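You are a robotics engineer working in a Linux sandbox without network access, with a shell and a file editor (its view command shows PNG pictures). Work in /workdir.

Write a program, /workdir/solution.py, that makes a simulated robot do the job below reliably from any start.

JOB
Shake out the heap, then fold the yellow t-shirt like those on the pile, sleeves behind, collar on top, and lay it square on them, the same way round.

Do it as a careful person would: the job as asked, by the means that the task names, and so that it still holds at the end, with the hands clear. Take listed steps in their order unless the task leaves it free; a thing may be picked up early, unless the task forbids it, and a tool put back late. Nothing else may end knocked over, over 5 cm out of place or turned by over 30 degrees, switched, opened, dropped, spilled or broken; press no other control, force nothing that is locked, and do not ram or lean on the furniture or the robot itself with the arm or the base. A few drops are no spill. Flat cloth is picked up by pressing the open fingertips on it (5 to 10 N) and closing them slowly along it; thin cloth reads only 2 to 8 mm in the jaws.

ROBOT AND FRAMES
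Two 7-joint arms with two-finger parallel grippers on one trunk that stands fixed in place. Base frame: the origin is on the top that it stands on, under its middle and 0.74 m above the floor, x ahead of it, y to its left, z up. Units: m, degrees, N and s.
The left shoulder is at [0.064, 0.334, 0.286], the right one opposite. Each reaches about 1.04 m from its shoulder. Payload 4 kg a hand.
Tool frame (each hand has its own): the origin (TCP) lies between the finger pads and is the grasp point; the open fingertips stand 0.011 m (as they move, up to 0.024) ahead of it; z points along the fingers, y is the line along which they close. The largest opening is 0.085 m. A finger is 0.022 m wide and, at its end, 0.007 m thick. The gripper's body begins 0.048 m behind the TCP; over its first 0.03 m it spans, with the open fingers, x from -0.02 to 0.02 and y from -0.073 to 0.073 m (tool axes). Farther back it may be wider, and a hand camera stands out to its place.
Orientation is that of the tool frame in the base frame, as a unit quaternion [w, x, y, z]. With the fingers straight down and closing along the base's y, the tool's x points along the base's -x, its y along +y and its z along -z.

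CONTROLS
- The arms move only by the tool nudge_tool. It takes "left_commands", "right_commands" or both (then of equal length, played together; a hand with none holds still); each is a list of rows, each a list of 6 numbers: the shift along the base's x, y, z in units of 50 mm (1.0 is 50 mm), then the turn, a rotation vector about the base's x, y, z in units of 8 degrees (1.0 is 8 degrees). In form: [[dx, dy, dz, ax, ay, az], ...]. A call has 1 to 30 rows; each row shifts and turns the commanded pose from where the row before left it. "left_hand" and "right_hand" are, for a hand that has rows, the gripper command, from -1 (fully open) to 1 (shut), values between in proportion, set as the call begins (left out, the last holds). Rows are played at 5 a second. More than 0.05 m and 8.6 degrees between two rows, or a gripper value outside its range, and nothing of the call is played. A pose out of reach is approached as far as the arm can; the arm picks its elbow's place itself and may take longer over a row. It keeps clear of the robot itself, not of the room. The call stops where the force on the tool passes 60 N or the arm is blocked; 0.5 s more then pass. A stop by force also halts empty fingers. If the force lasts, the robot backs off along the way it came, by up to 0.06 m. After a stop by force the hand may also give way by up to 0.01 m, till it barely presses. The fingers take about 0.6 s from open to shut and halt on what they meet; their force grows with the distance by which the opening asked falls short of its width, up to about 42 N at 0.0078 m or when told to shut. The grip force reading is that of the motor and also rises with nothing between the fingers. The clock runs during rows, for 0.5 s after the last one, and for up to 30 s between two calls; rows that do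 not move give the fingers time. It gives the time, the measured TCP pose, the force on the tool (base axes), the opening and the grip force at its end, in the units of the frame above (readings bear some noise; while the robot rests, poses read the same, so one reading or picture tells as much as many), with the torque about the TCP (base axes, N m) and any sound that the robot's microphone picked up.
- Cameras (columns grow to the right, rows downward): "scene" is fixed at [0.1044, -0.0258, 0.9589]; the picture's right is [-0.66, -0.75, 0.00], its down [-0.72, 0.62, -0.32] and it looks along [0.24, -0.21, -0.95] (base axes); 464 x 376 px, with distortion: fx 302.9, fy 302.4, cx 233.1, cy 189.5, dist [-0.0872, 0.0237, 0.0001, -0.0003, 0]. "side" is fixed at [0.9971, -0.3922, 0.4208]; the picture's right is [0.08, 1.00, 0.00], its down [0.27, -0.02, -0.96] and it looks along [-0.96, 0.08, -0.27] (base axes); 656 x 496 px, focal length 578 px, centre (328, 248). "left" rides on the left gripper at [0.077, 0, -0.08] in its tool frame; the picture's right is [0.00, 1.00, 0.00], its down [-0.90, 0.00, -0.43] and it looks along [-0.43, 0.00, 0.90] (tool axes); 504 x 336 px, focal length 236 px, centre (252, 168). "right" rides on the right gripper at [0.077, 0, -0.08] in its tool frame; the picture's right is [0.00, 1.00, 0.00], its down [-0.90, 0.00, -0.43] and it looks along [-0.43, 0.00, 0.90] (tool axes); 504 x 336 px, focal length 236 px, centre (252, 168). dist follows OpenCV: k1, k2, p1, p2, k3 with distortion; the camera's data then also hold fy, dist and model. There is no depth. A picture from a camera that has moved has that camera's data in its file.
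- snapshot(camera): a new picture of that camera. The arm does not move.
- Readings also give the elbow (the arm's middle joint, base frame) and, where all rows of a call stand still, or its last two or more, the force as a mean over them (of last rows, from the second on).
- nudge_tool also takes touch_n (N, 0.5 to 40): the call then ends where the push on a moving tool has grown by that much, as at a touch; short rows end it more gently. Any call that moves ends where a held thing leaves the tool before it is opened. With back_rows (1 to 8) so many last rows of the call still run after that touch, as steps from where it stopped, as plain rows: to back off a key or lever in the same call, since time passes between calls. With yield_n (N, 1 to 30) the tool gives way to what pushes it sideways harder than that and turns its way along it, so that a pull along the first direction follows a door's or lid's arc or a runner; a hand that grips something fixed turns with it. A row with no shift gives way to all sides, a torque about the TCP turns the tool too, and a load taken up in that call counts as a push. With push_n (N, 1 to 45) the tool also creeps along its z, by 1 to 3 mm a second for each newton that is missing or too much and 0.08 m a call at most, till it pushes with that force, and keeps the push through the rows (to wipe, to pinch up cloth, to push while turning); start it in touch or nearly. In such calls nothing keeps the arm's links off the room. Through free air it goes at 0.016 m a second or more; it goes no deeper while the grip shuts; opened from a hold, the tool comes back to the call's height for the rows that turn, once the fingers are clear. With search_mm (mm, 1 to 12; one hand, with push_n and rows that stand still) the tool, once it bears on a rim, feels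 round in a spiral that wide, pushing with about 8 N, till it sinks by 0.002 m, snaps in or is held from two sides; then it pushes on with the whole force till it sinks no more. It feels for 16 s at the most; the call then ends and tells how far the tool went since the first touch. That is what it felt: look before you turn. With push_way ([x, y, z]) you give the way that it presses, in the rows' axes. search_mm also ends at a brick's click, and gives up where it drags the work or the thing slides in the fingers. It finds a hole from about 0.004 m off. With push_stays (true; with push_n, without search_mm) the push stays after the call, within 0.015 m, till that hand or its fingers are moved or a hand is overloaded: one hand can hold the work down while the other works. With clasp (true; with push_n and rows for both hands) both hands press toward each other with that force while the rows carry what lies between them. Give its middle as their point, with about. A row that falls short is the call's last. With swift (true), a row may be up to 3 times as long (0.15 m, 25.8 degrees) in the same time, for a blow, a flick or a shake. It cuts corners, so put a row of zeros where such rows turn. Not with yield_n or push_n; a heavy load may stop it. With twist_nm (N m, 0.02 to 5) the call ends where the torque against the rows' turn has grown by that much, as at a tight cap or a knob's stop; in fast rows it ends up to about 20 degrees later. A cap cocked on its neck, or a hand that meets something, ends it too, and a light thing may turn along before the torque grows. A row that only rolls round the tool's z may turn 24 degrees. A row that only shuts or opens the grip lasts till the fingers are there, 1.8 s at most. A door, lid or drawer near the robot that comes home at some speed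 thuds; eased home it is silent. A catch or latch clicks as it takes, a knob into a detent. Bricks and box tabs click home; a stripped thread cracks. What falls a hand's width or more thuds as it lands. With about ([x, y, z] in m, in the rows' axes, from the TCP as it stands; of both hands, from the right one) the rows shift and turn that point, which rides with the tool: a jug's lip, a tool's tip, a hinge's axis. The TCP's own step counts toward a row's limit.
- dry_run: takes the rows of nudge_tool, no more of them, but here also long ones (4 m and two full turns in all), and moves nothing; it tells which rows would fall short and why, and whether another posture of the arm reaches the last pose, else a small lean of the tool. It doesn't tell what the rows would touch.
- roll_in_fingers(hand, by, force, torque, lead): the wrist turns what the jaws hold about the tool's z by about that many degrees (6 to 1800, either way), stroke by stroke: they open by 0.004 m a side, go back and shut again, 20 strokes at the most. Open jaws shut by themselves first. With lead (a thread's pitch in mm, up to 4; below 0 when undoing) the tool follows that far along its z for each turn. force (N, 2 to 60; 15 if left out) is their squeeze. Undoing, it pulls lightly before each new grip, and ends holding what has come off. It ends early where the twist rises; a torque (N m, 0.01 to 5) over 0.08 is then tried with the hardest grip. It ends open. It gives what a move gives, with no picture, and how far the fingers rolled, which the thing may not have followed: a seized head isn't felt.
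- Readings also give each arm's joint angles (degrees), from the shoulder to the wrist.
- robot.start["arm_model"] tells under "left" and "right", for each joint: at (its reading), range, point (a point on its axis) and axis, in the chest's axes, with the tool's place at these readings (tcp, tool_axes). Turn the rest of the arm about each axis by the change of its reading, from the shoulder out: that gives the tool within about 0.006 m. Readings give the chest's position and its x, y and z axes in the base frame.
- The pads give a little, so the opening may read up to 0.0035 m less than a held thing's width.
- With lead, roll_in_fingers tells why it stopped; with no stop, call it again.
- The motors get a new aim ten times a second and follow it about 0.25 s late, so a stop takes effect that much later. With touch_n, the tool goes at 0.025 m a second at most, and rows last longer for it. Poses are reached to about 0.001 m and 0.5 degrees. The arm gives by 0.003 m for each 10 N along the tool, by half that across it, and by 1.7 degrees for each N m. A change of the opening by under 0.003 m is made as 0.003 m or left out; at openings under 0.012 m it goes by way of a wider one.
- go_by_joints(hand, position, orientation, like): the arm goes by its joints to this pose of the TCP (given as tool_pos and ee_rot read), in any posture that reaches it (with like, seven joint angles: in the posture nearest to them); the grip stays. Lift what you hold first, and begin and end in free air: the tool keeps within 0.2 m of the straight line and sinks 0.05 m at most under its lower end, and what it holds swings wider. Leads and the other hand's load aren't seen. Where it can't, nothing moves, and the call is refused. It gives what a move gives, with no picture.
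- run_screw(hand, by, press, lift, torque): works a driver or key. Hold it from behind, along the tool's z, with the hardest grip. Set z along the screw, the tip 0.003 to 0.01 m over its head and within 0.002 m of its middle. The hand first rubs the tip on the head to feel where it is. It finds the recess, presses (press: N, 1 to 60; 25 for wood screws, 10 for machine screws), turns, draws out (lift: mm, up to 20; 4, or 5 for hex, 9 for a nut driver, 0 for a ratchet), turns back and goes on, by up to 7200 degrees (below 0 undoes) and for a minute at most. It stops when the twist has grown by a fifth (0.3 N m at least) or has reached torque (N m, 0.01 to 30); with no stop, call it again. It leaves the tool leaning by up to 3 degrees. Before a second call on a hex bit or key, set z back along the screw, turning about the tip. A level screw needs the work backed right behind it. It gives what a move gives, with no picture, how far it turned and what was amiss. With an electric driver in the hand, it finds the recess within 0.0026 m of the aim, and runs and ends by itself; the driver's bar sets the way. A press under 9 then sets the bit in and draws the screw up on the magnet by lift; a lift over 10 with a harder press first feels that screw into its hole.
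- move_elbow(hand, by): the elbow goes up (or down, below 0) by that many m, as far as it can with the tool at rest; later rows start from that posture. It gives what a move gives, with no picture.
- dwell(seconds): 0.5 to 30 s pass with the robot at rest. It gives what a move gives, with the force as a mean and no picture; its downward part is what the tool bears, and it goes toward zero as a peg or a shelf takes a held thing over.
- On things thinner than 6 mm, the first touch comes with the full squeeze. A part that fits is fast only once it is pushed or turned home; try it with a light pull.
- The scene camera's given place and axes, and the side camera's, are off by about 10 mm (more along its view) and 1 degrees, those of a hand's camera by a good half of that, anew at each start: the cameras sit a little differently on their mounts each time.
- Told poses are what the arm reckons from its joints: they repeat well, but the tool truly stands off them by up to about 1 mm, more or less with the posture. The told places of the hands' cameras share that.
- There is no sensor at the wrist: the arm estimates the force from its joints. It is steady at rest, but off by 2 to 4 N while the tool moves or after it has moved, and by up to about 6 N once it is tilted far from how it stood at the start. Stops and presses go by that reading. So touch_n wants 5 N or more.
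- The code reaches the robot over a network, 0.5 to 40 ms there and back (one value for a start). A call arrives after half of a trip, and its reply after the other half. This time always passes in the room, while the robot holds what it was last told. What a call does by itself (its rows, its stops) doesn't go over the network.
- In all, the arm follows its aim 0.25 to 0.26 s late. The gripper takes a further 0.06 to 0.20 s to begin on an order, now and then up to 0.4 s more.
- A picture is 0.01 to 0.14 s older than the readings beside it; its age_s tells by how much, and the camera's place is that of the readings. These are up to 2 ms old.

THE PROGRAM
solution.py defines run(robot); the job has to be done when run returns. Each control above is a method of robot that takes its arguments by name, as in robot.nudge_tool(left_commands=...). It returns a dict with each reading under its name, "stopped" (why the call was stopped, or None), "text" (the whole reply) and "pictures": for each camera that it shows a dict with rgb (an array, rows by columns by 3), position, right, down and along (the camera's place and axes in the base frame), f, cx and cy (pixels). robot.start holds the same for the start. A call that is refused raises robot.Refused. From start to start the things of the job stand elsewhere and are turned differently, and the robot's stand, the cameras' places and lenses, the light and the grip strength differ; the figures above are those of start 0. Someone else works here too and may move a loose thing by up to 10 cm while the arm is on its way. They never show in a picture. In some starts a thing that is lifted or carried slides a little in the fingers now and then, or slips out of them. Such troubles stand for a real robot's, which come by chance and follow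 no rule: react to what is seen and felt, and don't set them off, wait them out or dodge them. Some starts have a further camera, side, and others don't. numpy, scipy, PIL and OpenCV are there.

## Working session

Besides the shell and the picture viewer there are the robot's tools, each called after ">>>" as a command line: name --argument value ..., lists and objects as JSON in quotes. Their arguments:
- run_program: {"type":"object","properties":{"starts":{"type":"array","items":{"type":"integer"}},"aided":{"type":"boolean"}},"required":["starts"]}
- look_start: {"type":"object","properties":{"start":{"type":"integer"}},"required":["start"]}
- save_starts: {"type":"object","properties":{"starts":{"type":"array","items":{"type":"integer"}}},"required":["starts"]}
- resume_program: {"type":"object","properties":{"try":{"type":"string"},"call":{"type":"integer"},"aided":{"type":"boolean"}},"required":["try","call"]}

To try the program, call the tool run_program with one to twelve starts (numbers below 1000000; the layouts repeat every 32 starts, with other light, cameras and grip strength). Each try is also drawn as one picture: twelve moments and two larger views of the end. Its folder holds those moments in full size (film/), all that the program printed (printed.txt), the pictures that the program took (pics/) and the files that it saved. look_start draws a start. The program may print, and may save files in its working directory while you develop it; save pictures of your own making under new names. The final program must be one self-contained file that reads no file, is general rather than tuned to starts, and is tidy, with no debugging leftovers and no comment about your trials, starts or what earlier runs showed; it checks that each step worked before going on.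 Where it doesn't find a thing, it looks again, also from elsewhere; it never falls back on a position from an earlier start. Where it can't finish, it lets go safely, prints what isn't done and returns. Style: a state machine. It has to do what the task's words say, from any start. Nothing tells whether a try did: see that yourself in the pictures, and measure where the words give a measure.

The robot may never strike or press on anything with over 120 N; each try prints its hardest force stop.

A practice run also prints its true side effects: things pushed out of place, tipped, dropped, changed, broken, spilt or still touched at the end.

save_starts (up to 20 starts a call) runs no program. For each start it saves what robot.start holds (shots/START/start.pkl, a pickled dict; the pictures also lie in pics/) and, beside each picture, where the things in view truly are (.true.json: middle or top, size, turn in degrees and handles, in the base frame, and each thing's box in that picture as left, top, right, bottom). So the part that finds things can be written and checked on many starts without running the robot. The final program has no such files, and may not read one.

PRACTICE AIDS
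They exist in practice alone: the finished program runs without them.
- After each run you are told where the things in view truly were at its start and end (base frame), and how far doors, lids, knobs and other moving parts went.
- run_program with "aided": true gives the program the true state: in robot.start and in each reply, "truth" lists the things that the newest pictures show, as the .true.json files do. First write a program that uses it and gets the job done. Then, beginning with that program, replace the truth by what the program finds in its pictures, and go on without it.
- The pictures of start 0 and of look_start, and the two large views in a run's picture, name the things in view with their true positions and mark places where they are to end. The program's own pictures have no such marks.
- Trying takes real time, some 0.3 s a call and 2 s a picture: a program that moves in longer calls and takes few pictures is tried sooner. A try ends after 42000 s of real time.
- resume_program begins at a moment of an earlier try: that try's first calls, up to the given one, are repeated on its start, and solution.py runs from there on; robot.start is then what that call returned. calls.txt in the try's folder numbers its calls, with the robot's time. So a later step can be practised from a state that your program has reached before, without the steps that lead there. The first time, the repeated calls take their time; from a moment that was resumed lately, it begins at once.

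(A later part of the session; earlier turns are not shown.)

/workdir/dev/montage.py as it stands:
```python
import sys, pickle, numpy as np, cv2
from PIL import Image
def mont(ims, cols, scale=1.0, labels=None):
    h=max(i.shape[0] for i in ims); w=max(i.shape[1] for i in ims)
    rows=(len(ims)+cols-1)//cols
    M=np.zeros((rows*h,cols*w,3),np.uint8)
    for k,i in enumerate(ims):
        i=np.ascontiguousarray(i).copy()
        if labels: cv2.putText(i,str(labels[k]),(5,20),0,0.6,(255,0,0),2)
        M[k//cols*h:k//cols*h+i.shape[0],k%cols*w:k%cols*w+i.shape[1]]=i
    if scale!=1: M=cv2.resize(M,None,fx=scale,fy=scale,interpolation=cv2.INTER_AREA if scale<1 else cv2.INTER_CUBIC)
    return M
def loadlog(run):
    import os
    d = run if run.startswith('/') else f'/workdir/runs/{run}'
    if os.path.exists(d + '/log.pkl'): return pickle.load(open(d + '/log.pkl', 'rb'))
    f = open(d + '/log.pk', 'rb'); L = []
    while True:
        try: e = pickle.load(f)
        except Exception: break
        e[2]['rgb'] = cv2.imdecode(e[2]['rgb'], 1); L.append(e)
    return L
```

```bash
cd /workdir; sed -n 420,880p dev/final.py
```

```text
        return view.points(cells)

    @classmethod
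    def find(cls, picture):
        points = cls.top(picture)
        if len(points) * TopView.CELL ** 2 < 0.03:
            return None
        frame, size = rectangle(points, 0)
        if size.min() < 0.17 or size.max() > 0.3:
            return None
        near, *others = (seams(picture, frame.shifted(0, 0, turn)) for turn in (180, 0, 90, -90))
        return cls(frame, size + cls.RIM, near > 0.5 * max(others))

    def moved(self, picture):
        """The pile at its new place, if a picture that shows at least its far end has it elsewhere; else None."""
        points = self.top(picture)
        if len(points) * TopView.CELL ** 2 < 0.008 or self.gap(points).max() < 0.015 and \
                self.frame.uv(points)[:, 1].max() > self.size[1] / 2 - 0.025:
            return None
        frame, size = rectangle(points, self.frame.heading)
        if abs(size[0] - self.size[0]) > 0.035:
            return None
        return Pile(frame.shifted(0, (size[1] + self.RIM - self.size[1]) / 2), self.size, self.collar_near)


def hanging_mask(picture):
    """The yellow cloth that hangs into a hand's picture from above."""
    labels, _ = ndimage.label(ndimage.binary_opening(yellow(picture)[:FREE_ROWS]))
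    return ndimage.binary_fill_holes(np.isin(labels, labels[1][labels[1] > 0]))


def lowest_pixel(picture):
    """Column and row of the lowest end of the hanging cloth, or None."""
    rows, columns = np.nonzero(hanging_mask(picture))
    if len(rows) < 150:
        return None
    return np.array([columns[rows >= rows.max() - 8].mean(), rows.max()])


def shading(picture, mask):
    """Light and shade on the cloth, against a plain ground."""
    shade = cv2.GaussianBlur(np.log(picture["rgb"][:FREE_ROWS, :, :2].mean(axis=2, dtype=np.float32) + 8), (0, 0), 0.7)
    return np.where(mask, shade - np.median(shade[mask]), np.float32(0.5))


def likeness(a, b):
    """How well two pictures agree round each pixel."""
    def mean(image):
        return cv2.blur(image, (9, 9))

    spread = (mean(a * a) - mean(a) ** 2) * (mean(b * b) - mean(b) ** 2)
    return (mean(a * b) - mean(a) * mean(b)) / np.sqrt(np.abs(spread) + 1e-8) - 2 * np.minimum(np.abs(a - b), 0.3)


def hanging_surface(pictures):
    """Points on the lower end of hanging cloth: each pixel of the first picture, at the depth
    at which the other pictures agree best with it."""
    masks = [hanging_mask(picture) for picture in pictures]
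    shades = [shading(picture, mask) for picture, mask in zip(pictures, masks)]
    rows, columns = np.nonzero(masks[0])
    window = np.s_[max(rows.max() - 60, 0):rows.max() + 6, max(columns.min() - 5, 0):columns.max() + 6]
    rows, columns = (index[window] for index in np.indices(masks[0].shape))
    cloth, eye, rays = masks[0][window], pictures[0]["position"], rays_of(pictures[0], columns, rows)
    depths, scores = 1 / np.linspace(1 / 0.1, 1 / 0.4, 100), []
    for depth in depths:
        score = 0
        for picture, shade in zip(pictures[1:], shades[1:]):
            maps = [coordinate.astype(np.float32) for coordinate in project(picture, eye + depth * rays)]
            score += likeness(shades[0][window], cv2.remap(shade, *maps, cv2.INTER_LINEAR, None, cv2.BORDER_REPLICATE))
        scores.append(cv2.GaussianBlur(score * cloth, (0, 0), 6))
    return (eye + depths[np.argmax(scores, axis=0), None] * rays)[cloth]


def lowest_tail(cloth):
    """The middle of the lowest few centimetres of hanging cloth, at the height of its end."""
    bottom = np.partition(cloth[:, 2], 10)[10]
    end = cloth[cloth[:, 2] <= bottom + 0.005]
    end = end[np.argmin(np.linalg.norm(end - np.median(end, axis=0), axis=1))]
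    tail = cloth[(cloth[:, 2] < bottom + 0.03) & (np.linalg.norm(cloth[:, :2] - end[:2], axis=1) < 0.035)]
    return np.r_[np.median(tail[:, :2], axis=0), bottom]


def diagonal_outline(hand):
    """The outline of a shirt that was drawn along by a hem corner and, in one hand, the far sleeve
    tip, in the frame of the hands; the free tip is its fourth point."""
    points = np.vstack([HEM, ARMPIT, CUFF, TIP, SHOULDER_SEAM, NECK, np.array([NECK, SHOULDER_SEAM, TIP]) * [-1, 1]])
    held = Frame((points[0] + points[-1]) / 2, heading_of(points[0] - points[-1]) + 90)
    return held.uv(points) * [SIGN[hand], 1]


# ---------------------------------------------------------------- moving

class Arms:
    """Both arms, moved by poses of the fingertips."""

    def __init__(self, robot):
        self.robot, self.readings = robot, robot.start
        self.mounts = dict.fromkeys(HANDS, np.zeros(6))

    @property
    def time(self):
        return self.readings["time"]

    def pose(self, hand):
        w, x, y, z = self.readings[hand + "_ee_rot"]
        turn = Rotation.from_quat([x, y, z, w])
        axis = turn.apply([0, 0, 1])
        lean = np.degrees(np.arccos(np.clip(-axis[2], -1, 1))) * unit(heading_of(axis))
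        place = pose(*(self.readings[hand + "_tool_pos"] + TIP_AHEAD * axis), 0, *lean)
        yaw = heading_of((Rotation.from_rotvec([lean[1], -lean[0], 0], degrees=True).inv() * turn).apply([1, 0, 0]))
        # Of the yaws a full turn apart, the one that the wrist's last joint stands at.
        toward = heading_of(place[:2] - SHOULDER[hand][:2])
        place[3] = nearest_angle(yaw, toward - SIGN[hand] * self.readings[hand + "_joint angles"][6])
        return place

    def opening(self, hand):
        return self.readings[hand + "_opening"]

    def holds(self, hand):
        return EMPTY < self.opening(hand) < 0.02

    def expect_hold(self, *hands):
        for hand in hands:
            if not self.holds(hand):
                raise Setback(f"the {hand} hand holds no cloth")

    def tension(self):
        """How hard the cloth draws the hands toward each other."""
        return (self.readings["right_ft_force"][1] - self.readings["left_ft_force"][1]) / 2

    def look(self, hand):
        return remounted(self.robot.snapshot(camera=hand)["pictures"][hand], self.mounts[hand])

    def _call(self, control, **arguments):
        try:
            self.readings = control(**arguments)
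        except self.robot.Refused as refusal:
            raise Setback(f"a move was refused ({refusal})") from None
        if self.readings["stopped"] and "touch_n" not in arguments:
            raise Setback(f"a move was stopped ({self.readings['stopped']})")

    def _play(self, rows, widths, **options):
        for hand, width in widths.items():
            options[hand + "_hand"] = float(np.clip(1 - 2 * width / OPEN, -1, 1))
        for first in range(0, max(map(len, rows.values())), 30):
            commands = {hand + "_commands": np.asarray(part[first:first + 30], float).tolist()
                        for hand, part in rows.items()}
            self._call(self.robot.nudge_tool, **commands, **options)

    def move(self, paths, widths=None, step=0.09, turn=20):
        """Lead each hand through its poses, in step, by at most so much a row, and see that it arrives."""
        widths = widths or {}
        tracks = self._follow({**{hand: [self.pose(hand)] for hand in widths}, **paths}, widths, step, turn)
        misses = self._misses(tracks)
        if misses[-1] > 0.012:
            # Long rows fall short where the joints must turn fast: go the rest of the way in short ones.
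            reached = min(np.argmin(misses), len(misses) - 2)
            self._follow({hand: track[reached + 1:] for hand, track in tracks.items()}, {}, 0.025, 6)
            if self._misses(tracks)[-1] > 0.03:
                raise Setback("a hand did not get where it was sent")

    def _misses(self, tracks):
        """How far the hands stand from each stage of their tracks; 10 degrees count as 0.02 m."""
        weights = np.repeat([1, 0.002], 3)
        return np.max([np.linalg.norm((track - self.pose(hand)) * weights, axis=1)
                       for hand, track in tracks.items()], axis=0)

    def _follow(self, paths, widths, step, turn, **options):
        tracks = {hand: [self.pose(hand)] for hand in paths}
        for leg in range(max(map(len, paths.values()))):
            ways = {hand: path[min(leg, len(path) - 1)] - tracks[hand][-1] for hand, path in paths.items()}
            count = max(max(np.linalg.norm(way[:3]) / step, np.linalg.norm(way[3:]) / turn) for way in ways.values())
            for hand, way in ways.items():
                tracks[hand] += list(tracks[hand][-1] + np.linspace(0, way, max(int(np.ceil(count)), 1) + 1)[1:])
        if step > 0.045 or turn > 8:
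            options["swift"] = True
        self._play({hand: list(map(self._row, track, track[1:])) for hand, track in tracks.items()}, widths, **options)
        return tracks

    def touch(self, hand, place):
        """Go toward a pose until the hand meets something."""
        self._follow({hand: [place]}, {}, 0.01, 8, touch_n=6)

    @staticmethod
    def _row(start, end):
        shift = end[:3] - start[:3] - TIP_AHEAD * (finger_axis(end) - finger_axis(start))
        turn = (orientation(end) * orientation(start).inv()).as_rotvec(degrees=True)
        return np.r_[shift / 0.05, turn / 8]

    def grip(self, hands, width, **options):
        self._play({hand: np.zeros((1, 6)) for hand in hands}, dict.fromkeys(hands, width), **options)

    def wait(self, seconds):
        self._call(self.robot.dwell, seconds=seconds)

    def shake(self, hands, height, times=2):
        down, up = [0, 0, -height / 0.05, 0, 0, 0], [0, 0, height / 0.05, 0, 0, 0]
        self._play({hand: [down, up] * times for hand in hands}, {}, swift=True)
        self.expect_hold(*hands)

    def raise_elbows(self, hands, limit=35):
        """Bring up an elbow that has swung far round the line from shoulder to wrist."""
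        for hand in hands:
            line = wrist_of(self.pose(hand)) - SHOULDER[hand]
            out = np.cross(line, self.readings[hand + "_elbow"] - SHOULDER[hand])
            upright = np.cross(line, [0, 0, 1])
            if out @ upright < np.cos(np.radians(limit)) * np.linalg.norm(out) * np.linalg.norm(upright):
                self._call(self.robot.move_elbow, hand=hand, by=0.3)

    def unwind(self, hands):
        """Undo the twist that an upright upper arm gathers between its first and third joints."""
        self.raise_elbows(hands)
        for hand in hands:
            angles = list(self.readings[hand + "_joint angles"])
            if abs(angles[2]) > 30 and abs(angles[1]) < 25:
                angles[:3] = nearest_angle(angles[0] - angles[2], 0), 0, 0
                with suppress(self.robot.Refused):
                    self.readings = self.robot.go_by_joints(hand=hand, position=self.readings[hand + "_tool_pos"],
                                                            orientation=self.readings[hand + "_ee_rot"], like=angles)

    def hover(self, places, width, via=None, height=0.07):
        """Bring the opened hands above their places."""
        via = via or {}
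        self.move({hand: via.get(hand, []) + [raised(place, height)] for hand, place in places.items()},
                  dict.fromkeys(places, width))
        self.raise_elbows(places)

    def pinch(self, places, slack=None):
        """Press the fingertips on flat cloth and close them along it, shifting by the slack."""
        self.move({hand: [raised(place, 0.003 + 0.011 * np.sin(np.radians(np.linalg.norm(place[4:]))))]
                   for hand, place in places.items()}, step=0.035, turn=8)
        rows = {hand: np.zeros((3, 6)) for hand in places}
        for hand, shift in (slack or {}).items():
            rows[hand][2, :2] = shift / 0.05
        self._play(rows, {}, push_n=7)
        self.grip(places, 0, push_n=7)

    def let_go(self, paths, width=0.024):
        """Open a little and follow paths that stroke the pinched cloth flat."""
        self.grip(paths, width)
        self.move(paths, step=0.06)


# ---------------------------------------------------------------- the job

class State(Enum):
    CALIBRATE = auto()
    SURVEY = auto()
    PICK_UP = auto()
    REGRASP = auto()
    LAY_OUT = auto()
    TAKE_TIPS = auto()
    TAKE_HEM = auto()
    TURN_OVER = auto()
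    DRAPE = auto()
    FOLD_LEFT = auto()
    FOLD_RIGHT = auto()
    DRAW_IN = auto()
    TAKE_SHOULDERS = auto()
    LAND = auto()
    FOLD_HALF = auto()
    INSPECT = auto()
    RECOVER = auto()
    DONE = auto()


class Job:
    """Each state is the method of its name, which returns the next state."""

    TABLE_VIEW = pose(0.38, -0.13, 0.445, 0, 5)
    STRIP_VIEW = pose(0.38, -0.13, 0.37, 0, 7)
    PILE_VIEW = pose(0.32, 0.27, 0.336, 0, 11)
    # Frames to fold in, at the middle of the hem; its right corner is as near to the arm's base as may be.
    WORKPLACES = [Frame((0.105, -0.271), heading).shifted(HEM[0], 0) for heading in (0, -2, -4)]

    def __init__(self, robot):
        self.arms = Arms(robot)
        self.state = State.CALIBRATE
        self.pile = None        # the pile, as last seen
        self.shirt = None       # the shirt, as last seen
        self.heaped = True      # the shirt still lies as it was found
        self.holder = None      # the hand by which the shirt hangs
        self.grabs = 0          # lowest points taken since it was picked up
        self.drop = None        # how far it is expected to hang down from that hand
        self.visits = Counter()  # how often each state was entered since it was picked up
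        self.span = None        # distance of the hands at which it is just taut
        self.targets = {}       # corners to take next: hand -> (point, outward heading)
        self.slant = 0.0        # how far the left shoulder is held ahead of the middle between the two
        self.landing = None     # the v of the pile at which the hands stand as the hem touches it
        self.face_up = False    # draped by its hem as it is, it would lie face up

    def run(self):
        try:
            while self.state is not State.DONE:
                if self.arms.time > TIME_LIMIT:
                    raise GiveUp("the time is up")
                self.step()
            print("The shirt lies folded on the pile.")
        except GiveUp as reason:
            self.put_down()
            print(f"Not done: the shirt is not neatly folded on the pile; {reason} ({self.state.name}).")

    def step(self):
        self.visits[self.state] += 1
        try:
            self.state = getattr(self, self.state.name.lower())()
        except (Setback, ValueError, IndexError) as setback:  # the last two: a picture that makes no sense
            print(f"{self.state.name}: {setback}.")
            if self.state is State.RECOVER:
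                self.arms.wait(2)
            self.state = State.RECOVER

    # ---- looking

    def clear_of_table(self, hand):
        """A hand's pose, taken up from the table and away from the arms' bases and the other hand."""
        x, y, z, *turn = self.arms.pose(hand)
        too_near = max(0.24 - np.linalg.norm(self.arms.pose(OTHER[hand])[:3] - (x, y, z)), 0)
        return pose(max(x, 0.17), y + SIGN[hand] * too_near / 2, max(z, 0.18), *turn)

    def pile_view(self):
        if self.pile is None:
            return self.PILE_VIEW
        x, y = self.pile.frame.origin
        return pose(max(x - 0.02, 0.3), y, *self.PILE_VIEW[2:])

    def step_back(self, view=TABLE_VIEW):
        """Open hands: the right one looks down on the table, the left one on the pile."""
        self.arms.move({"left": [self.clear_of_table("left"), self.pile_view()],
                        "right": [self.clear_of_table("right"), view]}, dict.fromkeys(HANDS, OPEN))
        self.arms.unwind(HANDS)

    def see_shirt(self, height=0.008):
        """Look for the shirt with the right hand, from other places too if need be."""
        start = self.arms.pose("right")
        for shift in (None, (0.1, 0, 0.05), (0, -0.15, 0.05), (0.05, 0.12, 0.1)):
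            if shift:
                self.arms.move({"right": [start + pose(*shift)]})
            self.shirt = Shirt(self.arms.look("right"), height)
            if self.shirt.area > 0.01:
                return self.shirt
        raise GiveUp("it is nowhere to be seen on the table")

    def see_pile(self):
        """Look for the pile with the left hand, from other places too if need be."""
        start = self.arms.pose("left")
        for shift in (None, (0, 0, 0.12), (0.05, 0.15, 0.1), (0.1, -0.08, 0.1)):
            if shift:
                self.arms.move({"left": [start + pose(*shift)]})
            pile = Pile.find(self.arms.look("left"))
            if pile:
                self.pile = pile
                return pile
        raise GiveUp("the pile is nowhere to be seen")

    def workplace(self):
        """The frame in which to fold: the straightest one whose left sleeve is clear of the pile."""
        sleeve = np.linspace(CUFF, TIP, 10) + (0.01, 0)
        clear = [frame for frame in self.WORKPLACES if self.pile.gap(frame.xy(sleeve)).min() > 0.004]
        return (clear + self.WORKPLACES[-1:])[0]

    def calibrate(self):
        arms, pictures = self.arms, {hand: [] for hand in HANDS}
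        places = {"left": pose(0.34, 0.25, 0.3), "right": pose(0.38, -0.2, 0.3)}
        arms.move({hand: [self.clear_of_table(hand)] for hand in HANDS}, dict.fromkeys(HANDS, OPEN))
        for change in (pose(0, 0, 0, -90), pose(-0.03, 0, 0.03, 0, 25), pose(0, 0, 0, 90), pose(0, 0, 0.08, 0, 5)):
            arms.move({hand: [places[hand] + change] for hand in HANDS})
            for hand in HANDS:
                pictures[hand].append(arms.look(hand))
        for hand in HANDS:
            error = mounting_error(pictures[hand])
            if error is None:
                print(f"The {hand} camera could not be checked; it is taken to sit as told.")
            else:
                arms.mounts[hand] = error
        return State.SURVEY

    # ---- shaking out

    def survey(self):
        self.step_back()
        self.see_shirt(0.05 if self.heaped else 0.015)
        if self.pile is None:
            self.see_pile()
        return State.PICK_UP

    def pick_up(self):
        arms = self.arms
        arms.move({"right": [level("right", 0.52, -0.33, 0.3)]})
        points = self.look_from_above()
        if self.heaped:
            self.heaped = False
            arms.move({"left": [pose(*points.mean(axis=0), z, -90) for z in (0.15, 0.05)]}, step=0.05)
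            arms.grip(["left"], 0)
        else:
            self.pinch_anywhere(points)
        arms.expect_hold("left")
        self.visits.clear()
        arms.move({"left": [at_height(arms.pose("left"), 0.3), level("left", HANG_X, 0, 0.58)]})
        return self.shake_out("left", 0.3)

    def look_from_above(self):
        """The shirt's points as the left hand sees them from above, wherever it lies by then."""
        points = self.shirt.points
        for _ in range(3):
            middle = points.mean(axis=0)
            self.arms.move({"left": [pose(*middle, 0.26, -90)]})
            points = Shirt(self.arms.look("left"), 0.06 if self.heaped else 0.035).points
            if len(points) < 1200:
                raise Setback("the shirt is no longer where it was seen")
            if np.linalg.norm(points.mean(axis=0) - middle) < 0.03:
                break
        return points

    def pinch_anywhere(self, points):
        """Pinch the shirt with the left hand near an end of it, however high it lies there."""
        handy = points[(points[:, 0] > 0.18) & (points[:, 0] < TABLE_FRONT - 0.02) & (points[:, 1] > -0.3)
                       & (np.linalg.norm(points - SHOULDER["left"][:2], axis=1) > 0.2)]
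        if len(handy) == 0:
            handy = points
        middle = handy.mean(axis=0)
        end = handy[np.argmax(np.linalg.norm(handy - middle, axis=1))]
        outward = heading_of(end - middle)
        inset = min(0.035 * self.visits[State.PICK_UP], np.linalg.norm(end - middle))
        # On the pile it is taken in the middle, where it is too thick for the jaws to catch the shirt below.
        place = pinch_pose("left", middle if self.pile.gap(end) < 0.03 else end - inset * unit(outward), outward)
        self.arms.hover({"left": place}, 0.05, height=0.1)
        self.arms.touch("left", raised(place, -0.005))
        self.arms.grip(["left"], 0, push_n=7)

    def shake_out(self, hand, drop):
        """Shake the shirt that hangs about so far from one hand, and go on hand over hand."""
        self.holder, self.grabs, self.drop = hand, 0, drop
        self.arms.shake([hand], 0.13, times=3)
        return State.REGRASP

    def regrasp(self):
        arms, holder, seeker = self.arms, self.holder, OTHER[self.holder]
        if self.visits[State.REGRASP] > 10:
            self.put_down()
            return State.SURVEY
        tail = self.find_tail()
        length = arms.pose(holder)[2] - tail[2]
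        grab = level(seeker, *tail, lean=100)
        grab[:3] += 0.026 * finger_axis(grab)
        before = grab + pose(0, 0.1 * SIGN[seeker], -0.03)
        arms.move({seeker: [before, raised(grab, -0.03), raised(grab, 0.026)]}, step=0.05)
        arms.grip([seeker], 0)
        if not arms.holds(seeker):
            arms.move({seeker: [before]}, {seeker: OPEN})
            arms.shake([holder], 0.1)
            return State.REGRASP
        self.holder, self.grabs, self.drop = seeker, self.grabs + 1, 0.5
        # The hands part and come to one height, so that the cloth hangs free between them.
        apart = min(length, 0.5) / 4
        middle = (arms.pose(holder)[2] + tail[2]) / 2
        paths = {holder: [level(holder, HANG_X, apart * SIGN[holder], middle + apart)],
                 seeker: [level(seeker, HANG_X, apart * SIGN[seeker], middle - apart)]}
        if self.grabs >= 2 and length > 0.485 or self.grabs >= 3 and length > 0.44:
            self.visits[State.TAKE_TIPS] = 0
            self.span = min(length - 0.01, 0.49)
```

```bash
cd /workdir; sed -n 880,1316p dev/final.py
```

```text
            self.span = min(length - 0.01, 0.49)
            self.spread(paths, {hand: -90 * SIGN[hand] for hand in HANDS})
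            return State.LAY_OUT
        for hand in HANDS:
            paths[hand].append(level(hand, HANG_X, 1.2 * apart * SIGN[hand], 0.6))
        arms.move(paths)
        arms.expect_hold(seeker)
        arms.move({holder: [arms.pose(holder), arms.pose(holder) + pose(0, 0.07 * SIGN[holder], -0.03)],
                   seeker: [arms.pose(seeker), raised(arms.pose(seeker), 0.08)]}, {holder: OPEN})
        return State.REGRASP

    def find_tail(self):
        """Hang the shirt up and find its lowest point from three views of the free hand."""
        arms, holder, seeker = self.arms, self.holder, OTHER[self.holder]
        top, eye = self.drop + 0.29, 0.28

        def view(x=0.0, z=0.0):
            return level(seeker, HANG_X + x, 0.17 * SIGN[seeker], eye + z, lean=98)

        for _ in range(5):
            arms.move({holder: [level(holder, HANG_X, 0, top)], seeker: [view()]}, {seeker: OPEN})
            arms.expect_hold(holder)
            picture = arms.look(seeker)
            end = lowest_pixel(picture)
            if end is None:
                eye, top = min(eye + 0.07, 0.4), max(top - 0.05, 0.52)
            elif end[1] < 45:
                eye += 0.05
            elif end[1] > 175:
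                eye, top = max(eye - 0.04, 0.2), min(top + 0.04, 0.85)
            else:
                pictures = [self.look_when_still(seeker, end)]
                for x, z in ((0.07, 0.015), (-0.07, -0.015)):
                    arms.move({seeker: [view(x, z)]}, step=0.075)
                    pictures.append(arms.look(seeker))
                if all(lowest_pixel(picture) is not None for picture in pictures):
                    return lowest_tail(hanging_surface(pictures))
        raise Setback("the lowest point of the hanging shirt was not found")

    def look_when_still(self, hand, end):
        """A picture of the hanging shirt once its end has stopped swinging."""
        for _ in range(5):
            self.arms.wait(0.6)
            picture = self.arms.look(hand)
            before, end = end, lowest_pixel(picture)
            if end is None or np.linalg.norm(end - before) < 2.5:
                break
        return picture

    # ---- spreading

    def over_front(self, x, z, lean, yaws):
        """Poses of both hands that hold the shirt spread across the table."""
        right = min(-0.15 - self.span / 2, -0.345) if self.span < 0.47 else -0.345
        return {hand: pose(x, right + self.span * (hand == "left"), z, yaws[hand], lean, -20 * SIGN[hand])
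                for hand in HANDS}

    def spread(self, paths, yaws):
        """Go on from some paths to hold the shirt just taut, above the table's front."""
        ends = self.over_front(0.54, 0.47, 20, yaws)
        self.arms.move({hand: paths[hand] + [ends[hand]] for hand in HANDS})
        self.arms.expect_hold(*HANDS)
        self.ease_span(6)

    def ease_span(self, limit):
        """Hold the shirt less wide from now on if it pulls harder than a limit."""
        tension = self.arms.tension()
        if tension > limit:
            self.span -= min((tension - limit / 2) / CLOTH_STIFFNESS, 0.03)

    def lay_out(self):
        arms = self.arms
        yaws = {hand: arms.pose(hand)[3] for hand in HANDS}
        arms.shake(HANDS, 0.11, times=3)
        # Held by its sleeves it is drawn farther, for the whole hem to come onto the table.
        last = (0.16, 0.06, -30) if self.visits[State.TAKE_TIPS] else (0.215, 0.06, -22)
        way = [self.over_front(*point, yaws) for point in
               [(0.63, 0.41, 25), (0.62, 0.27, 15), (0.5, 0.17, 5), (0.36, 0.11, -5), last]]
        way[-1]["right"][2] = 0.03
        arms.move({hand: [places[hand] for places in way] for hand in HANDS}, step=0.07)
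        arms.expect_hold(*HANDS)
        line = Frame((arms.pose("left")[:2] + arms.pose("right")[:2]) / 2, 0)
        arms.grip(["right"], 0.03)
        arms.move({"right": [arms.pose("right") + shift for shift in (pose(0.02, -0.03, 0.05), pose(0.05, 0, 0.15))]
                   + [self.TABLE_VIEW]}, {"right": OPEN})
        arms.unwind(["right"])
        shirt = self.see_shirt()
        outlines = {hand: diagonal_outline(hand) for hand in HANDS}
        fits = {hand: shirt.fit(outlines[hand], line) for hand in HANDS}
        tip = min(HANDS, key=lambda hand: fits[hand][0])
        (misfit, frame), hem = fits[tip], shirt.bare_hem()
        if hem and (self.visits[State.TAKE_TIPS] or misfit > 0.008):
            self.face_up = self.face_up and not shirt.shows_print(self.pile, 0.035)
            self.target_hem(hem)
            return State.TAKE_HEM
        if misfit > 0.011:
            raise Setback("the laid shirt shows no known outline")
        self.face_up = shirt.shows_print(self.pile)
        self.targets = {OTHER[tip]: (frame.xy(outlines[tip][3]), frame.heading - 28 * SIGN[tip])}
        if tip == "right":
            self.targets["right"] = (frame.xy(outlines[tip][-1] + (0.02, 0.03)), frame.heading - 90)
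        return State.TAKE_TIPS

    def target_hem(self, hem):
        """Aim at the corners of a hem whose frame points away from the shirt."""
        self.targets = {hand: (hem.xy((HEM[0] * sign, 0)), hem.heading + 45 * sign) for hand, sign in SIGN.items()}

    def release_left(self):
        if self.arms.holds("left"):
            self.arms.grip(["left"], 0.03)

    def take_corners(self, place_for, via, slack=None):
        """Pinch the target corners, after a second look at each from just above it."""
        def places():
            return {hand: place_for(hand, self.on_table(point - 0.013 * unit(outward)), outward)
                    for hand, (point, outward) in self.targets.items()}

        self.aim(dict.fromkeys(self.targets, self.shirt), 0.07)
        self.arms.hover(places(), 0.038, via, height=0.08)
        self.aim({hand: Shirt(self.arms.look(hand), 0.005) for hand in self.targets}, 0.035)
        self.arms.pinch(places(), slack)

    def aim(self, shirts, radius):
        for hand, (point, outward) in self.targets.items():
            corner = shirts[hand].corner(point, outward, radius)
            if corner is None:
                raise Setback("a corner is not where it should be")
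            self.targets[hand] = corner, outward

    @staticmethod
    def on_table(point):
        return np.array([min(point[0], TABLE_FRONT - 0.018), max(point[1], TABLE_RIGHT + 0.018)])

    def take_tips(self):
        arms = self.arms
        if self.visits[State.TAKE_TIPS] > 3:
            raise Setback("taking the sleeve tips does not bare the hem")
        if "left" in self.targets:
            self.release_left()
        self.take_corners(pinch_pose, {hand: [self.clear_of_table(hand)] for hand in self.targets})
        arms.expect_hold(*HANDS)
        here = {hand: arms.pose(hand) for hand in HANDS}
        self.span = np.clip(np.linalg.norm(here["left"][:2] - here["right"][:2]), 0.4, 0.46)
        self.spread({hand: [raised(here[hand], 0.12)] for hand in HANDS}, {hand: here[hand][3] for hand in HANDS})
        return State.LAY_OUT

    def take_hem(self):
        arms = self.arms
        self.release_left()
        across = self.targets["left"][0] - self.targets["right"][0]
        hem = Frame((0, 0), nearest_angle(heading_of(across) - 90, 0))
        self.take_corners(lambda hand, point, _: pose(*point, 0, hem.heading - 45 * SIGN[hand]),
                          {hand: [self.clear_of_table(hand)] for hand in HANDS},
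                          {hand: -0.012 * SIGN[hand] * hem.axes[0] for hand in HANDS})
        arms.expect_hold(*HANDS)
        left, right = arms.pose("left")[:2], arms.pose("right")[:2]
        if not 0.25 < np.linalg.norm(left - right) < 0.34:
            raise Setback("the corners taken are not those of the hem")
        hem, self.span = Frame((left + right) / 2, hem.heading), 2 * HEM[0] - 0.044
        up = self.by_hem(hem, [(-0.02, 0.18, 70, 10, 0)])
        aloft = self.by_hem(self.workplace().shifted(0, 0.39), [(0, 0.5, 90, 35, 0)])
        if abs(hem.heading) > 45:
            turning = self.by_hem(Frame((0.42, -0.08), hem.heading / 2), [(0, 0.42, 90, 15, 0)])
            up = {hand: up[hand] + turning[hand] for hand in HANDS}
        arms.move({hand: up[hand] + aloft[hand] for hand in HANDS}, step=0.08)
        arms.shake(HANDS, 0.07)
        self.ease_span(4)
        return State.TURN_OVER if self.face_up else State.DRAPE

    def by_hem(self, frame, way):
        """Paths of the hands that hold the hem: rows of v, z, inward yaw, lean and extra width."""
        return {hand: [frame.pose(SIGN[hand] * (self.span / 2 + wider), v, z, -yaw * SIGN[hand], 0, lean)
                       for v, z, yaw, lean, wider in way] for hand in HANDS}

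    def turn_over(self):
        arms = self.arms
        frame = Frame((0.36, -0.11), 75)
        turning = self.by_hem(Frame((0.43, -0.02), 40), [(0, 0.48, 90, 30, 0)])
        laying = self.by_hem(frame, [(0.25, 0.4, 85, 35, 0), (0.26, 0.29, 85, 20, 0), (0.18, 0.14, 95, 0, 0),
                                     (0.09, 0.06, 105, -15, 0), (0.035, 0.02, 110, -25, -0.003)])
        arms.move({hand: turning[hand] + laying[hand] for hand in HANDS}, step=0.07)
        arms.expect_hold(*HANDS)
        arms.let_go(self.by_hem(frame, [(0.025, 0.024, 110, -27, 0.008), (0, 0.02, 110, -27, 0.024),
                                        (0, 0.1, 110, -27, 0.024)]))
        self.step_back()
        self.see_shirt()
        self.target_hem(frame.shifted(0, 0, 180))
        self.face_up = False
        return State.TAKE_HEM

    def drape(self):
        arms, frame = self.arms, self.workplace()
        arms.move(self.by_hem(frame, [(0.52, 0.48, 90, 35, 0), (0.51, 0.28, 90, 15, 0), (0.38, 0.16, 100, 0, 0),
                                      (0.2, 0.08, 120, -15, 0), (0.1, 0.045, 135, -25, 0),
                                      (0.035, 0.018, 135, -33, -0.003)]), step=0.07)
        arms.expect_hold(*HANDS)
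        arms.let_go(self.by_hem(frame, [(0.025, 0.024, 135, -33, 0.008), (0.007, 0.02, 135, -36, 0.022),
                                        (0.01, 0.045, 135, -36, 0.019), (0.05, 0.12, 135, -33, 0.01)]))
        self.step_back()
        self.see_pile()
        shirt = self.see_shirt()
        body = shirt.body_frame(frame.heading)
        widths = [np.ptp(shirt.span(body, v)) for v in np.arange(0.04, 0.25, 0.03)]
        if min(widths) < 0.32 or max(widths) > 0.38:
            raise Setback("the shirt does not lie flat")
        cuffs = {hand: self.cuff(body, SIGN[hand]) for hand in HANDS}
        self.face_up = shirt.shows_print(self.pile)
        if not self.face_up and min(u for u, _ in cuffs.values()) > 0.205:
            return State.FOLD_LEFT
        self.targets = {hand: (body.xy((u * SIGN[hand], v)), body.heading + 75 * SIGN[hand])
                        for hand, (u, v) in cuffs.items()}
        return State.TAKE_TIPS

    # ---- folding

    def cuff(self, body, sign):
        """How far out (u) a sleeve reaches, at the place (v) where it is best pinched."""
        uv = body.uv(self.shirt.points[self.shirt.points[:, 0] < TABLE_FRONT + 0.01]) * [sign, 1]
        uv = uv[uv[:, 1] > ARMPIT[1]]
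        if len(uv) == 0:
            raise Setback("the shirt is shorter than it should be")
        v = uv[np.argmax(uv @ [0.97, 0.24]), 1] - 0.022
        return (self.shirt.span(body, v) * sign).max(), v

    def fold_left(self):
        self.fold_side(1)
        return State.FOLD_RIGHT

    def fold_right(self):
        self.fold_side(-1)
        return State.DRAW_IN

    def fold_side(self, sign):
        """Fold one side in: the left hand takes its hem corner and the right hand its cuff."""
        arms, shirt = self.arms, self.shirt
        body = shirt.body_frame(self.workplace().heading)
        stations = np.arange(0.04, 0.25, 0.01)
        half_width = np.polyfit(stations, [np.ptp(shirt.span(body, v)) / 2 for v in stations], 1)
        strip = self.pile.size[0]
        flap = HEM[0] - strip / 2
        holds = {"left": ((shirt.span(body, 0.035) * sign).max(), 0.028), "right": self.cuff(body, sign)}
        # Leans along the shirt, at the start and at the end, that keep the two arms apart.
        leans = {"left": (-15, -15), "right": (0, 0)} if sign > 0 else {"left": (-27, -12), "right": (0, -12)}
        starts, folds, strokes = {}, {}, {}
        for hand, (edge, v) in holds.items():
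            half = np.polyval(half_width, v)
            # The second flap makes up for half of what the first one left too wide or too narrow.
            crease = half - (flap if sign > 0 else (flap + 2 * half - strip) / 2)
            start = edge - 0.004
            while self.pile.gap(body.xy((sign * start, v))) < 0.028 and start > half + 0.01:
                start -= 0.005
            while np.linalg.norm(body.xy((sign * (start + 0.025), v)) - SHOULDER["right"][:2]) < BASE_CLEARANCE:
                start, v = start - 0.002, v + 0.004
            end = 2 * crease - start + 0.011
            arch = min(0.04, 0.02 + 0.15 * (start - end))
            way = [(start, 0, 0), (start - 0.008, 0.7 * arch, 0), (start - 0.03, arch, 7), (end + 0.02, arch, 35),
                   (end, 0.018, 35), (end - 0.012, 0.026, 35), (end - 0.03, 0.032, 35), (end - 0.03, 0.12, 35)]
            path = [body.pose(sign * u, v, z, 0, sign * lean, np.interp(lean, (0, 35), leans[hand]))
                    for u, z, lean in way]
            starts[hand], folds[hand], strokes[hand] = path[0], path[1:5], path[5:]
        arms.hover(starts, 0.036, {"left": [body.pose(0.2, 0.1, 0.22, 0, 0, -15)],
                                   "right": [body.pose(0.15 * sign, 0.37, 0.3)]})
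        arms.pinch(starts)
        arms.expect_hold(*HANDS)
        arms.move(folds, step=0.04, turn=8)
        arms.let_go(strokes)
        self.step_back()
        shirt = self.see_shirt()
        body = shirt.body_frame(body.heading)
        reach = max((shirt.span(body, v) * sign).max() for v in np.arange(0.02, 0.39, 0.02))
        if reach > (strip if sign < 0 else strip + flap) / 2 + 0.025:
            raise Setback("the side has not stayed folded in")

    def draw_in(self):
        """Slide the strip toward the robot, so that its shoulders come in from over the table's edge."""
        arms, body = self.arms, self.shirt.body_frame(self.workplace().heading)
        drag = np.clip(body.xy((0, NECK[1]))[0] + 0.026 - TABLE_FRONT, 0.02, 0.1)
        way = [leaned_into_reach("right", body.pose(0, 0.065 + v, z, -90), body.heading + 90)
               for v, z in ((drag, 0), (drag - 0.01, 0.014), (0, 0.014), (-0.005, 0.1))]
        arms.hover({"right": way[0]}, 0.03)
        arms.pinch({"right": way[0]})
        arms.expect_hold("right")
        arms.move({"right": way[1:3]}, step=0.025, turn=8)
        arms.let_go({"right": way[3:]})
        return State.TAKE_SHOULDERS

    # ---- stacking

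    def by_shoulders(self, frame, way):
        """Paths of the hands that hold the shoulders: rows of v, z and the tilt of the cloth, which lies
        face down at 0 and face up at 180. The jaws keep in line with the slope of the shoulders."""
        def place(hand, v, z, tilt):
            sign, (flat, upright) = SIGN[hand], unit(tilt)
            turn, lean_u = sign * SHOULDER_SLOPE[hand] * np.array([flat, -upright])
            if tilt == 0:
                lean_u, lean_v = -9 * unit(turn)[::-1]
            elif hand == "left":
                lean_v = np.interp(z, (0.25, 0.45), (-4, 28))
            else:
                lean_v, lean_u = -4, max(lean_u, -16 * flat)
            along = (v, z) + sign * self.slant * unit(tilt)
            return leaned_into_reach(hand, frame.pose(sign * SHOULDER_U, *along, 90 + turn, lean_u, lean_v),
                                     frame.heading + 90 * (hand == "right"))

        return {hand: [place(hand, *row) for row in way] for hand in HANDS}

    def carry(self, frame, way, step=0.045):
        """Lead the strip by its shoulders."""
        self.arms.move(self.by_shoulders(frame, way), step=step, turn=8)
        self.arms.expect_hold(*HANDS)

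    def take_shoulders(self):
        arms = self.arms
        self.step_back(self.STRIP_VIEW)
        self.see_pile()
        strip = self.see_shirt()
        shoulders, self.slant = shoulder_line(strip.points, strip.body_frame(self.workplace().heading))
        # The far fingers come down on the table just beyond the shoulders, and sweep up every layer.
        overhang = max(shoulders.xy((sign * SHOULDER_U, sign * self.slant))[0] for sign in SIGN.values()) \
            + 0.014 - TABLE_FRONT
        if overhang > 0.006 and self.visits[State.DRAW_IN] < 3:
            return State.DRAW_IN
        grip = shoulders.shifted(0, -0.026 - max(overhang, 0))
        starts = {hand: path[0] for hand, path in self.by_shoulders(grip, [(0, 0.002, 0)]).items()}
        arms.hover(starts, 0.05, self.by_shoulders(grip, [(0, 0.22, 30)]))
        arms.pinch(starts)
        arms.move(self.by_shoulders(grip, [(-0.01, 0.06, 35)]), turn=8)
        if min(map(arms.opening, HANDS)) < ALL_LAYERS and self.visits[State.TAKE_SHOULDERS] < 4:
            arms.move(self.by_shoulders(grip, [(0.005, 0.015, 5)]), turn=8)
            arms.let_go(self.by_shoulders(grip, [(0.03, 0.02, 5), (0.04, 0.1, 5)]), 0.034)
            return State.TAKE_SHOULDERS
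        self.carry(grip, [(-0.05, 0.15, 60), (-0.11, 0.3, 80), (-0.14, 0.42, 90), (-0.14, CARRY_HEIGHT, 90)])
        self.landing, self.visits[State.LAND] = HEM_ON_PILE + 0.035, 0
        return State.LAND

    def land(self):
        """Set the hem of the hanging strip down on the pile and pay out its lower half; see how that lies."""
        arms, frame = self.arms, self.pile.frame.shifted(0, self.landing)
        last_try = self.visits[State.LAND] >= 4
        self.carry(frame, [(0, CARRY_HEIGHT, 90)])
        arms.raise_elbows(["right"])
        arms.wait(1)
        moved = self.pile.moved(arms.look("right"))
        if moved and not last_try:
            self.pile = moved
            return State.LAND
        way = [(v, PILE_TOP + HANGING - v, 90) for v in (-0.012, 0.05, 0.2)]
        self.carry(frame, way, step=0.03)
        aside, ahead, width = self.hem_on_pile()
        if last_try or abs(aside) < 0.012 and abs(ahead) < 0.018 and abs(width - self.pile.size[0]) < 0.025:
            return State.FOLD_HALF
        self.carry(frame, [way[1], way[0], (0, CARRY_HEIGHT, 90)], step=0.03)
        # A strip that hangs askew is swung straight by holding one shoulder higher.
        self.slant -= np.clip(aside, -0.04, 0.04) * SHOULDER_U / HANGING
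        self.landing -= np.clip(ahead, -0.04, 0.04)
        return State.LAND

    def hem_on_pile(self):
        """How far the laid hem lies to the left of its place on the pile and beyond it, and how wide it lies."""
        uv = self.pile.frame.uv(Shirt(self.arms.look("right"), PILE_TOP + 0.006).points)
        uv = uv[np.abs(uv[:, 0]) < 0.16]
        hem = np.percentile(uv[:, 1], 1)
        sides = np.percentile(uv[uv[:, 1] < hem + 0.05, 0], [0.5, 99.5])
        return sides.mean(), hem - HEM_ON_PILE, np.ptp(sides)

    def fold_half(self):
        """Bring the shoulders back over the lower half, to the pile's collar end."""
        start, end = self.landing + 0.2, 0.047 - self.pile.size[1] / 2
        self.carry(self.pile.frame, [(start + part * (end - start), PILE_TOP + 0.025 + 0.2 * (1 - part) ** 0.85,
                                      90 + 80 * part) for part in (0.25, 0.5, 0.75, 1)], step=0.035)
        room = np.linalg.norm(self.pile.frame.xy((SHOULDER_U, end)) - SHOULDER["left"][:2]) - BASE_CLEARANCE
        past = end - np.clip(room - 0.022, 0.02, 0.06)
        self.arms.let_go(self.by_shoulders(self.pile.frame, [(v, PILE_TOP + z, 170) for v, z in
                                                             ((end - 0.02, 0.023), (past, 0.021), (past, 0.11))]), 0.034)
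        return State.INSPECT

    def inspect(self):
        self.step_back()
        fault = self.fault(Shirt(self.arms.look("left"), PILE_TOP + 0.008))
        if fault:
            raise (Setback if self.arms.time < TIME_LIMIT - ROUND_TIME else GiveUp)(fault)
        if not self.pile.collar_near:
            raise GiveUp("the arms can only lay it with its collar toward the robot, and the pile lies otherwise")
        return State.DONE

    def fault(self, shirt):
        """What is amiss with the shirt as it lies on the pile, if anything."""
        if shirt.area < 0.02:
            return "the shirt is not on the pile"
        if not shirt.shows_print():
            return "the front with the collar is not on top"
        low, high = np.percentile(self.pile.frame.uv(shirt.points), [0.2, 99.8], axis=0)
        if np.abs([low + self.pile.size / 2, high - self.pile.size / 2, high - low - self.pile.size]).max() > 0.025:
            return "its edges are off those of the pile"
        if shirt.area < 0.83 * np.prod(high - low):
            return "it is not square"
        return None

    # ---- setbacks

    def recover(self):
        arms = self.arms
        if not any(map(arms.holds, HANDS)):
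            # Cloth that has caught on a finger is held once the hand is shut.
            arms.move({hand: [self.clear_of_table(hand)] for hand in HANDS})
            arms.grip(HANDS, 0)
        holding = [hand for hand in HANDS if arms.holds(hand)]
        if not holding:
            return State.SURVEY
        holder = self.holder if self.holder in holding else holding[0]
        free = OTHER[holder]
        if free in holding:
            arms.grip([free], 0.03)
        arms.move({hand: [self.clear_of_table(hand)] for hand in HANDS}, {free: OPEN})
        arms.move({holder: [level(holder, HANG_X, 0.1 * SIGN[holder], 0.6, lean=60), level(holder, HANG_X, 0, 0.7)],
                   free: [level(free, 0.5, 0.3 * SIGN[free], 0.35, lean=60)]})
        arms.raise_elbows(HANDS)
        return self.shake_out(holder, 0.48)

    def put_down(self):
        """Lower whatever is held onto the table, let go of it and lift the hands clear."""
        arms = self.arms
        try:
            holding = [hand for hand in HANDS if arms.holds(hand)]
            if holding:
                sides = {hand: 0.12 if len(holding) == 2 else 0 if hand in holding else 0.3 for hand in HANDS}
                arms.move({hand: [self.clear_of_table(hand)] + [pose(0.38, -0.13 + sides[hand] * SIGN[hand], z)
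                                                                for z in (0.45, 0.1 if hand in holding else 0.3)]
                           for hand in HANDS})
            arms.grip(HANDS, OPEN)
            self.step_back()
        except Setback as setback:
            print(f"While letting go: {setback}.")


def run(robot):
    Job(robot).run()
```

```bash
cd /workdir; cat dev/kt.py; echo ------; cat dev/kt2.py; echo ------; cat dev/kin.py; echo -----; cat dev/jl.py
```

```text
"""kinematic test of lift + stack over piles"""
import sys; sys.path.insert(0,'/workdir/dev')
from mock import *
import mock as MK, final as F
PILES=[(0.391,0.222,7),(0.373,0.204,-6),(0.296,0.205,7),(0.307,0.212,-10),(0.29,0.334,29),(0.344,0.289,-18),(0.275,0.369,7),(0.284,0.364,14),(0.366,0.319,-3),(0.329,0.34,-2),(0.276,0.3,-15),(0.395,0.35,20)]
m=Mock(0); m.c.tick=lambda:0; m.frame=lambda:0; m.capture=lambda h:None; m.sm={}
F.Arms.holds=lambda s,h:True
for x,y,a in (PILES if not os.environ.get('V') else [PILES[int(i)] for i in os.environ['V'].split(',')]):
    m.q={'left':np.radians([50,60,34,71,-41,68,-95]),'right':np.radians([-14,53,-39,96,27,48,53])}; m.warn=[]; m.t=0; m.c.pile=(x,y,a)
    m.start=m.read(); j=F.Job(m); j.pile=F.Pile(F.Frame((x,y),a),np.array([0.213,0.236])); grip=F.Frame((0.497,-0.117),-4)
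    F.Pile.moved=lambda *a:None; F.Arms.look=lambda *a:None; j.hem_on_pile=lambda:(0,0,0.213); j.landing=-0.045
    mx=[0,0]; run0=Mock.run
    def run(g,T,speed=0.14):
        run0(m,g,T,speed)
        for k,h in enumerate(HS): mx[k]=max(mx[k],abs(np.degrees(m.q[h][5])))
        for k,h in enumerate(HS):
            pts,p,R=chain(h,m.q[h]); S=np.r_[samp(pts[1:]),[p+R@[0.085,0,-0.09]]]; d=np.hypot(S[:,0],S[:,1]).min(); pole[k]=min(pole[k],d)
        if os.environ.get('V') and T==0.5: print('  ',*['%s %s e%s %s'%(h[0],np.round(F.Arms(type('R',(),{'start':m.read()})).pose(h)*[100,100,100,1,1,1]).astype(int),np.round(chain(h,m.q[h])[0][2],2),np.round(np.degrees(m.q[h])).astype(int)) for h in HS])
    m.run=run; pole=[9,9]
    try:
        j.arms.move(j.by_shoulders(grip,[(0,0.004,0)]),step=0.03,turn=6); j.carry(grip,[(-0.01,0.06,35),(-0.05, 0.15, 60), (-0.11, 0.3, 80), (-0.14, 0.42, 90), (-0.14, F.CARRY_HEIGHT, 90)]); 
        for st in sys.argv[1:] or ['land','fold_half']: getattr(j,st)()
        res='ok'
    except F.Setback as e: res=str(e)
    print((x,y,a),res,'j6',np.round(mx),'pole',np.round(pole,3),m.warn[:5])
------
"""visibility in the right camera while landing, all piles"""
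import sys; sys.path.insert(0,'/workdir/dev')
from mock import *
import mock as MK, final as F, pickle, cv2
from montage import loadlog, mont
from PIL import Image
P=pickle.load(open('/workdir/dev/piles_all.pkl','rb'))
bg=loadlog('021_start12')[83][2]['rgb'].copy(); bg[(bg.max(2)>70)|(np.indices(bg.shape[:2])[0]<190)]=200
A,B=bg.copy(),bg.copy()
m=Mock(0); m.c.tick=lambda:0; m.frame=lambda:0; m.capture=lambda h:None; m.sm={}
F.Arms.holds=lambda s,h:True
def cam(h):
    pts,p,R=chain(h,m.q[h]); return dict(position=p+R@[0.077,0,-0.08],right=R@[0,1,0],down=R@[-.9,0,-.43],along=R@[-.43,0,.9],f=236,cx=252,cy=168)
F.Arms.look=lambda s,h:cam(h)
def draw(im,pic,fr,uv):
    c,r=F.project(pic,np.c_[fr.xy(uv),np.full(len(uv),0.045)]); cv2.polylines(im,[np.c_[c,r].astype(np.int32)],True,tuple(map(int,np.random.randint(0,255,3))),1)
for k,(x,y,a) in sorted(P.items()):
    m.q={'left':np.radians([50,60,34,71,-41,68,-95]),'right':np.radians([-14,53,-39,96,27,48,53])}; m.warn=[]; m.t=0; m.c.pile=(x,y,a)
    m.start=m.read(); j=F.Job(m); fr=F.Frame((x,y),a); j.pile=F.Pile(fr,np.array([0.213,0.236])); grip=F.Frame((0.497,-0.117),-4)
    F.Pile.moved=lambda s,pic:draw(A,pic,fr,[(-.105,0.03),(.105,.03),(.105,.12),(-.105,.12)])
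    j.hem_on_pile=lambda:(draw(B,cam('right'),fr,[(-.11,-.1),(.11,-.1),(.11,-.03),(-.11,-.03)]),(0,0,0.213))[1]; j.landing=-0.045
    try:
        j.arms.move(j.by_shoulders(grip,[(0,0.004,0)]),step=0.03,turn=6); j.carry(grip,[(-0.01,0.06,35),(-0.05, 0.15, 60), (-0.11, 0.3, 80), (-0.14, 0.42, 90), (-0.14, F.CARRY_HEIGHT, 90)]); j.land(); j.fold_half(); res='ok'
    except F.Setback as e: res=str(e)
    if res!='ok' or m.warn: print(k,(x,y,a),res,m.warn[:5])
Image.fromarray(mont([A,B],2,1.8,['hang','mid'])).save('/workdir/view/a.png')
------
import pickle, numpy as np
from scipy.spatial.transform import Rotation as Rot
AM=pickle.load(open('/workdir/shots/0/start.pkl','rb'))['arm_model']
CH=np.array([0,0,0.2859])
R0 = Rot.from_quat([1, 0, 0, 0])
def orient(yaw, tx, ty):
    return Rot.from_rotvec([ty, -tx, 0], degrees=True) * Rot.from_euler("z", yaw, degrees=True) * R0
def rodr(a,t):
    K=np.array([[0,-a[2],a[1]],[a[2],0,-a[0]],[-a[1],a[0],0]])
    return np.eye(3)+np.sin(t)*K+(1-np.cos(t))*K@K
class Arm:
    def __init__(s,h):
        m=AM[h]; s.q0=np.radians(m['at']); s.lim=np.radians(m['range']); s.pt=np.array(m['point'])+CH
        s.ax=np.array(m['axis']); s.ax/=np.linalg.norm(s.ax,axis=1)[:,None]
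        s.tcp=np.array(m['tcp'])+CH; s.R=Rot.from_matrix(np.array(m['tool_axes']).T).as_matrix()
    def fk(s,q):
        R=np.eye(3); t=np.zeros(3); P=[];A=[]
        for i in range(7):
            P.append(R@s.pt[i]+t); A.append(R@s.ax[i])
            r=rodr(s.ax[i],q[i]-s.q0[i]); t=t+R@(s.pt[i]-r@s.pt[i]); R=R@r
        return R@s.tcp+t,R@s.R,np.array(P),np.array(A)
    def step(s,q,p,R,ref=None,k=0.0,w=None,iters=4,damp=1e-4):
        for _ in range(iters):
            x,Q,P,A=s.fk(q)
            e=np.r_[p-x,0.3*Rot.from_matrix(R@Q.T).as_rotvec()]
            J=np.r_[np.cross(A,x-P).T,0.3*A.T]
            W=np.ones(7) if w is None else np.array(w,float)
            for _ in range(3):
                Jp=(W[:,None]*J.T)@np.linalg.inv((J*W)@J.T+damp*np.eye(6))
                dq=Jp@e
                if ref is not None: dq+=(np.eye(7)-Jp@J)@(k*(ref-q)*(W>0))
                bad=((q+dq<s.lim[:,0])|(q+dq>s.lim[:,1]))&(W>0)&((q<=s.lim[:,0]+1e-6)|(q>=s.lim[:,1]-1e-6))
                if not bad.any(): break
                W=W*~bad
            dq*=min(1,0.3/max(1e-9,np.abs(dq).max()))
            q=np.clip(q+dq,s.lim[:,0],s.lim[:,1])
        return q
ARMS={h:Arm(h) for h in('left','right')}
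-----
"""jl.py hand STATES run... : joints and elbow per call"""
import sys,re
h,states=sys.argv[1],tuple(sys.argv[2].split(','))
for run in sys.argv[3:]:
    print(run); head=None
    for l in open(f'/workdir/runs/{run}/log.txt'):
        m=re.match(r'(\d+) (\w+) (nudge|elbow|joints|dwell) (\d+)',l)
        if m: head=m; continue
        if l.startswith(f'      {h} ') and head and head[2].startswith(states):
            g=re.findall(r'\[[^\]]*\]',l); s=' '.join((g[0],g[1],g[3],g[4])).replace(',','')
            if s!=globals().get('last'): print('  ',head[1],head[2][:6],head[3][:3],s)
            last=s
```

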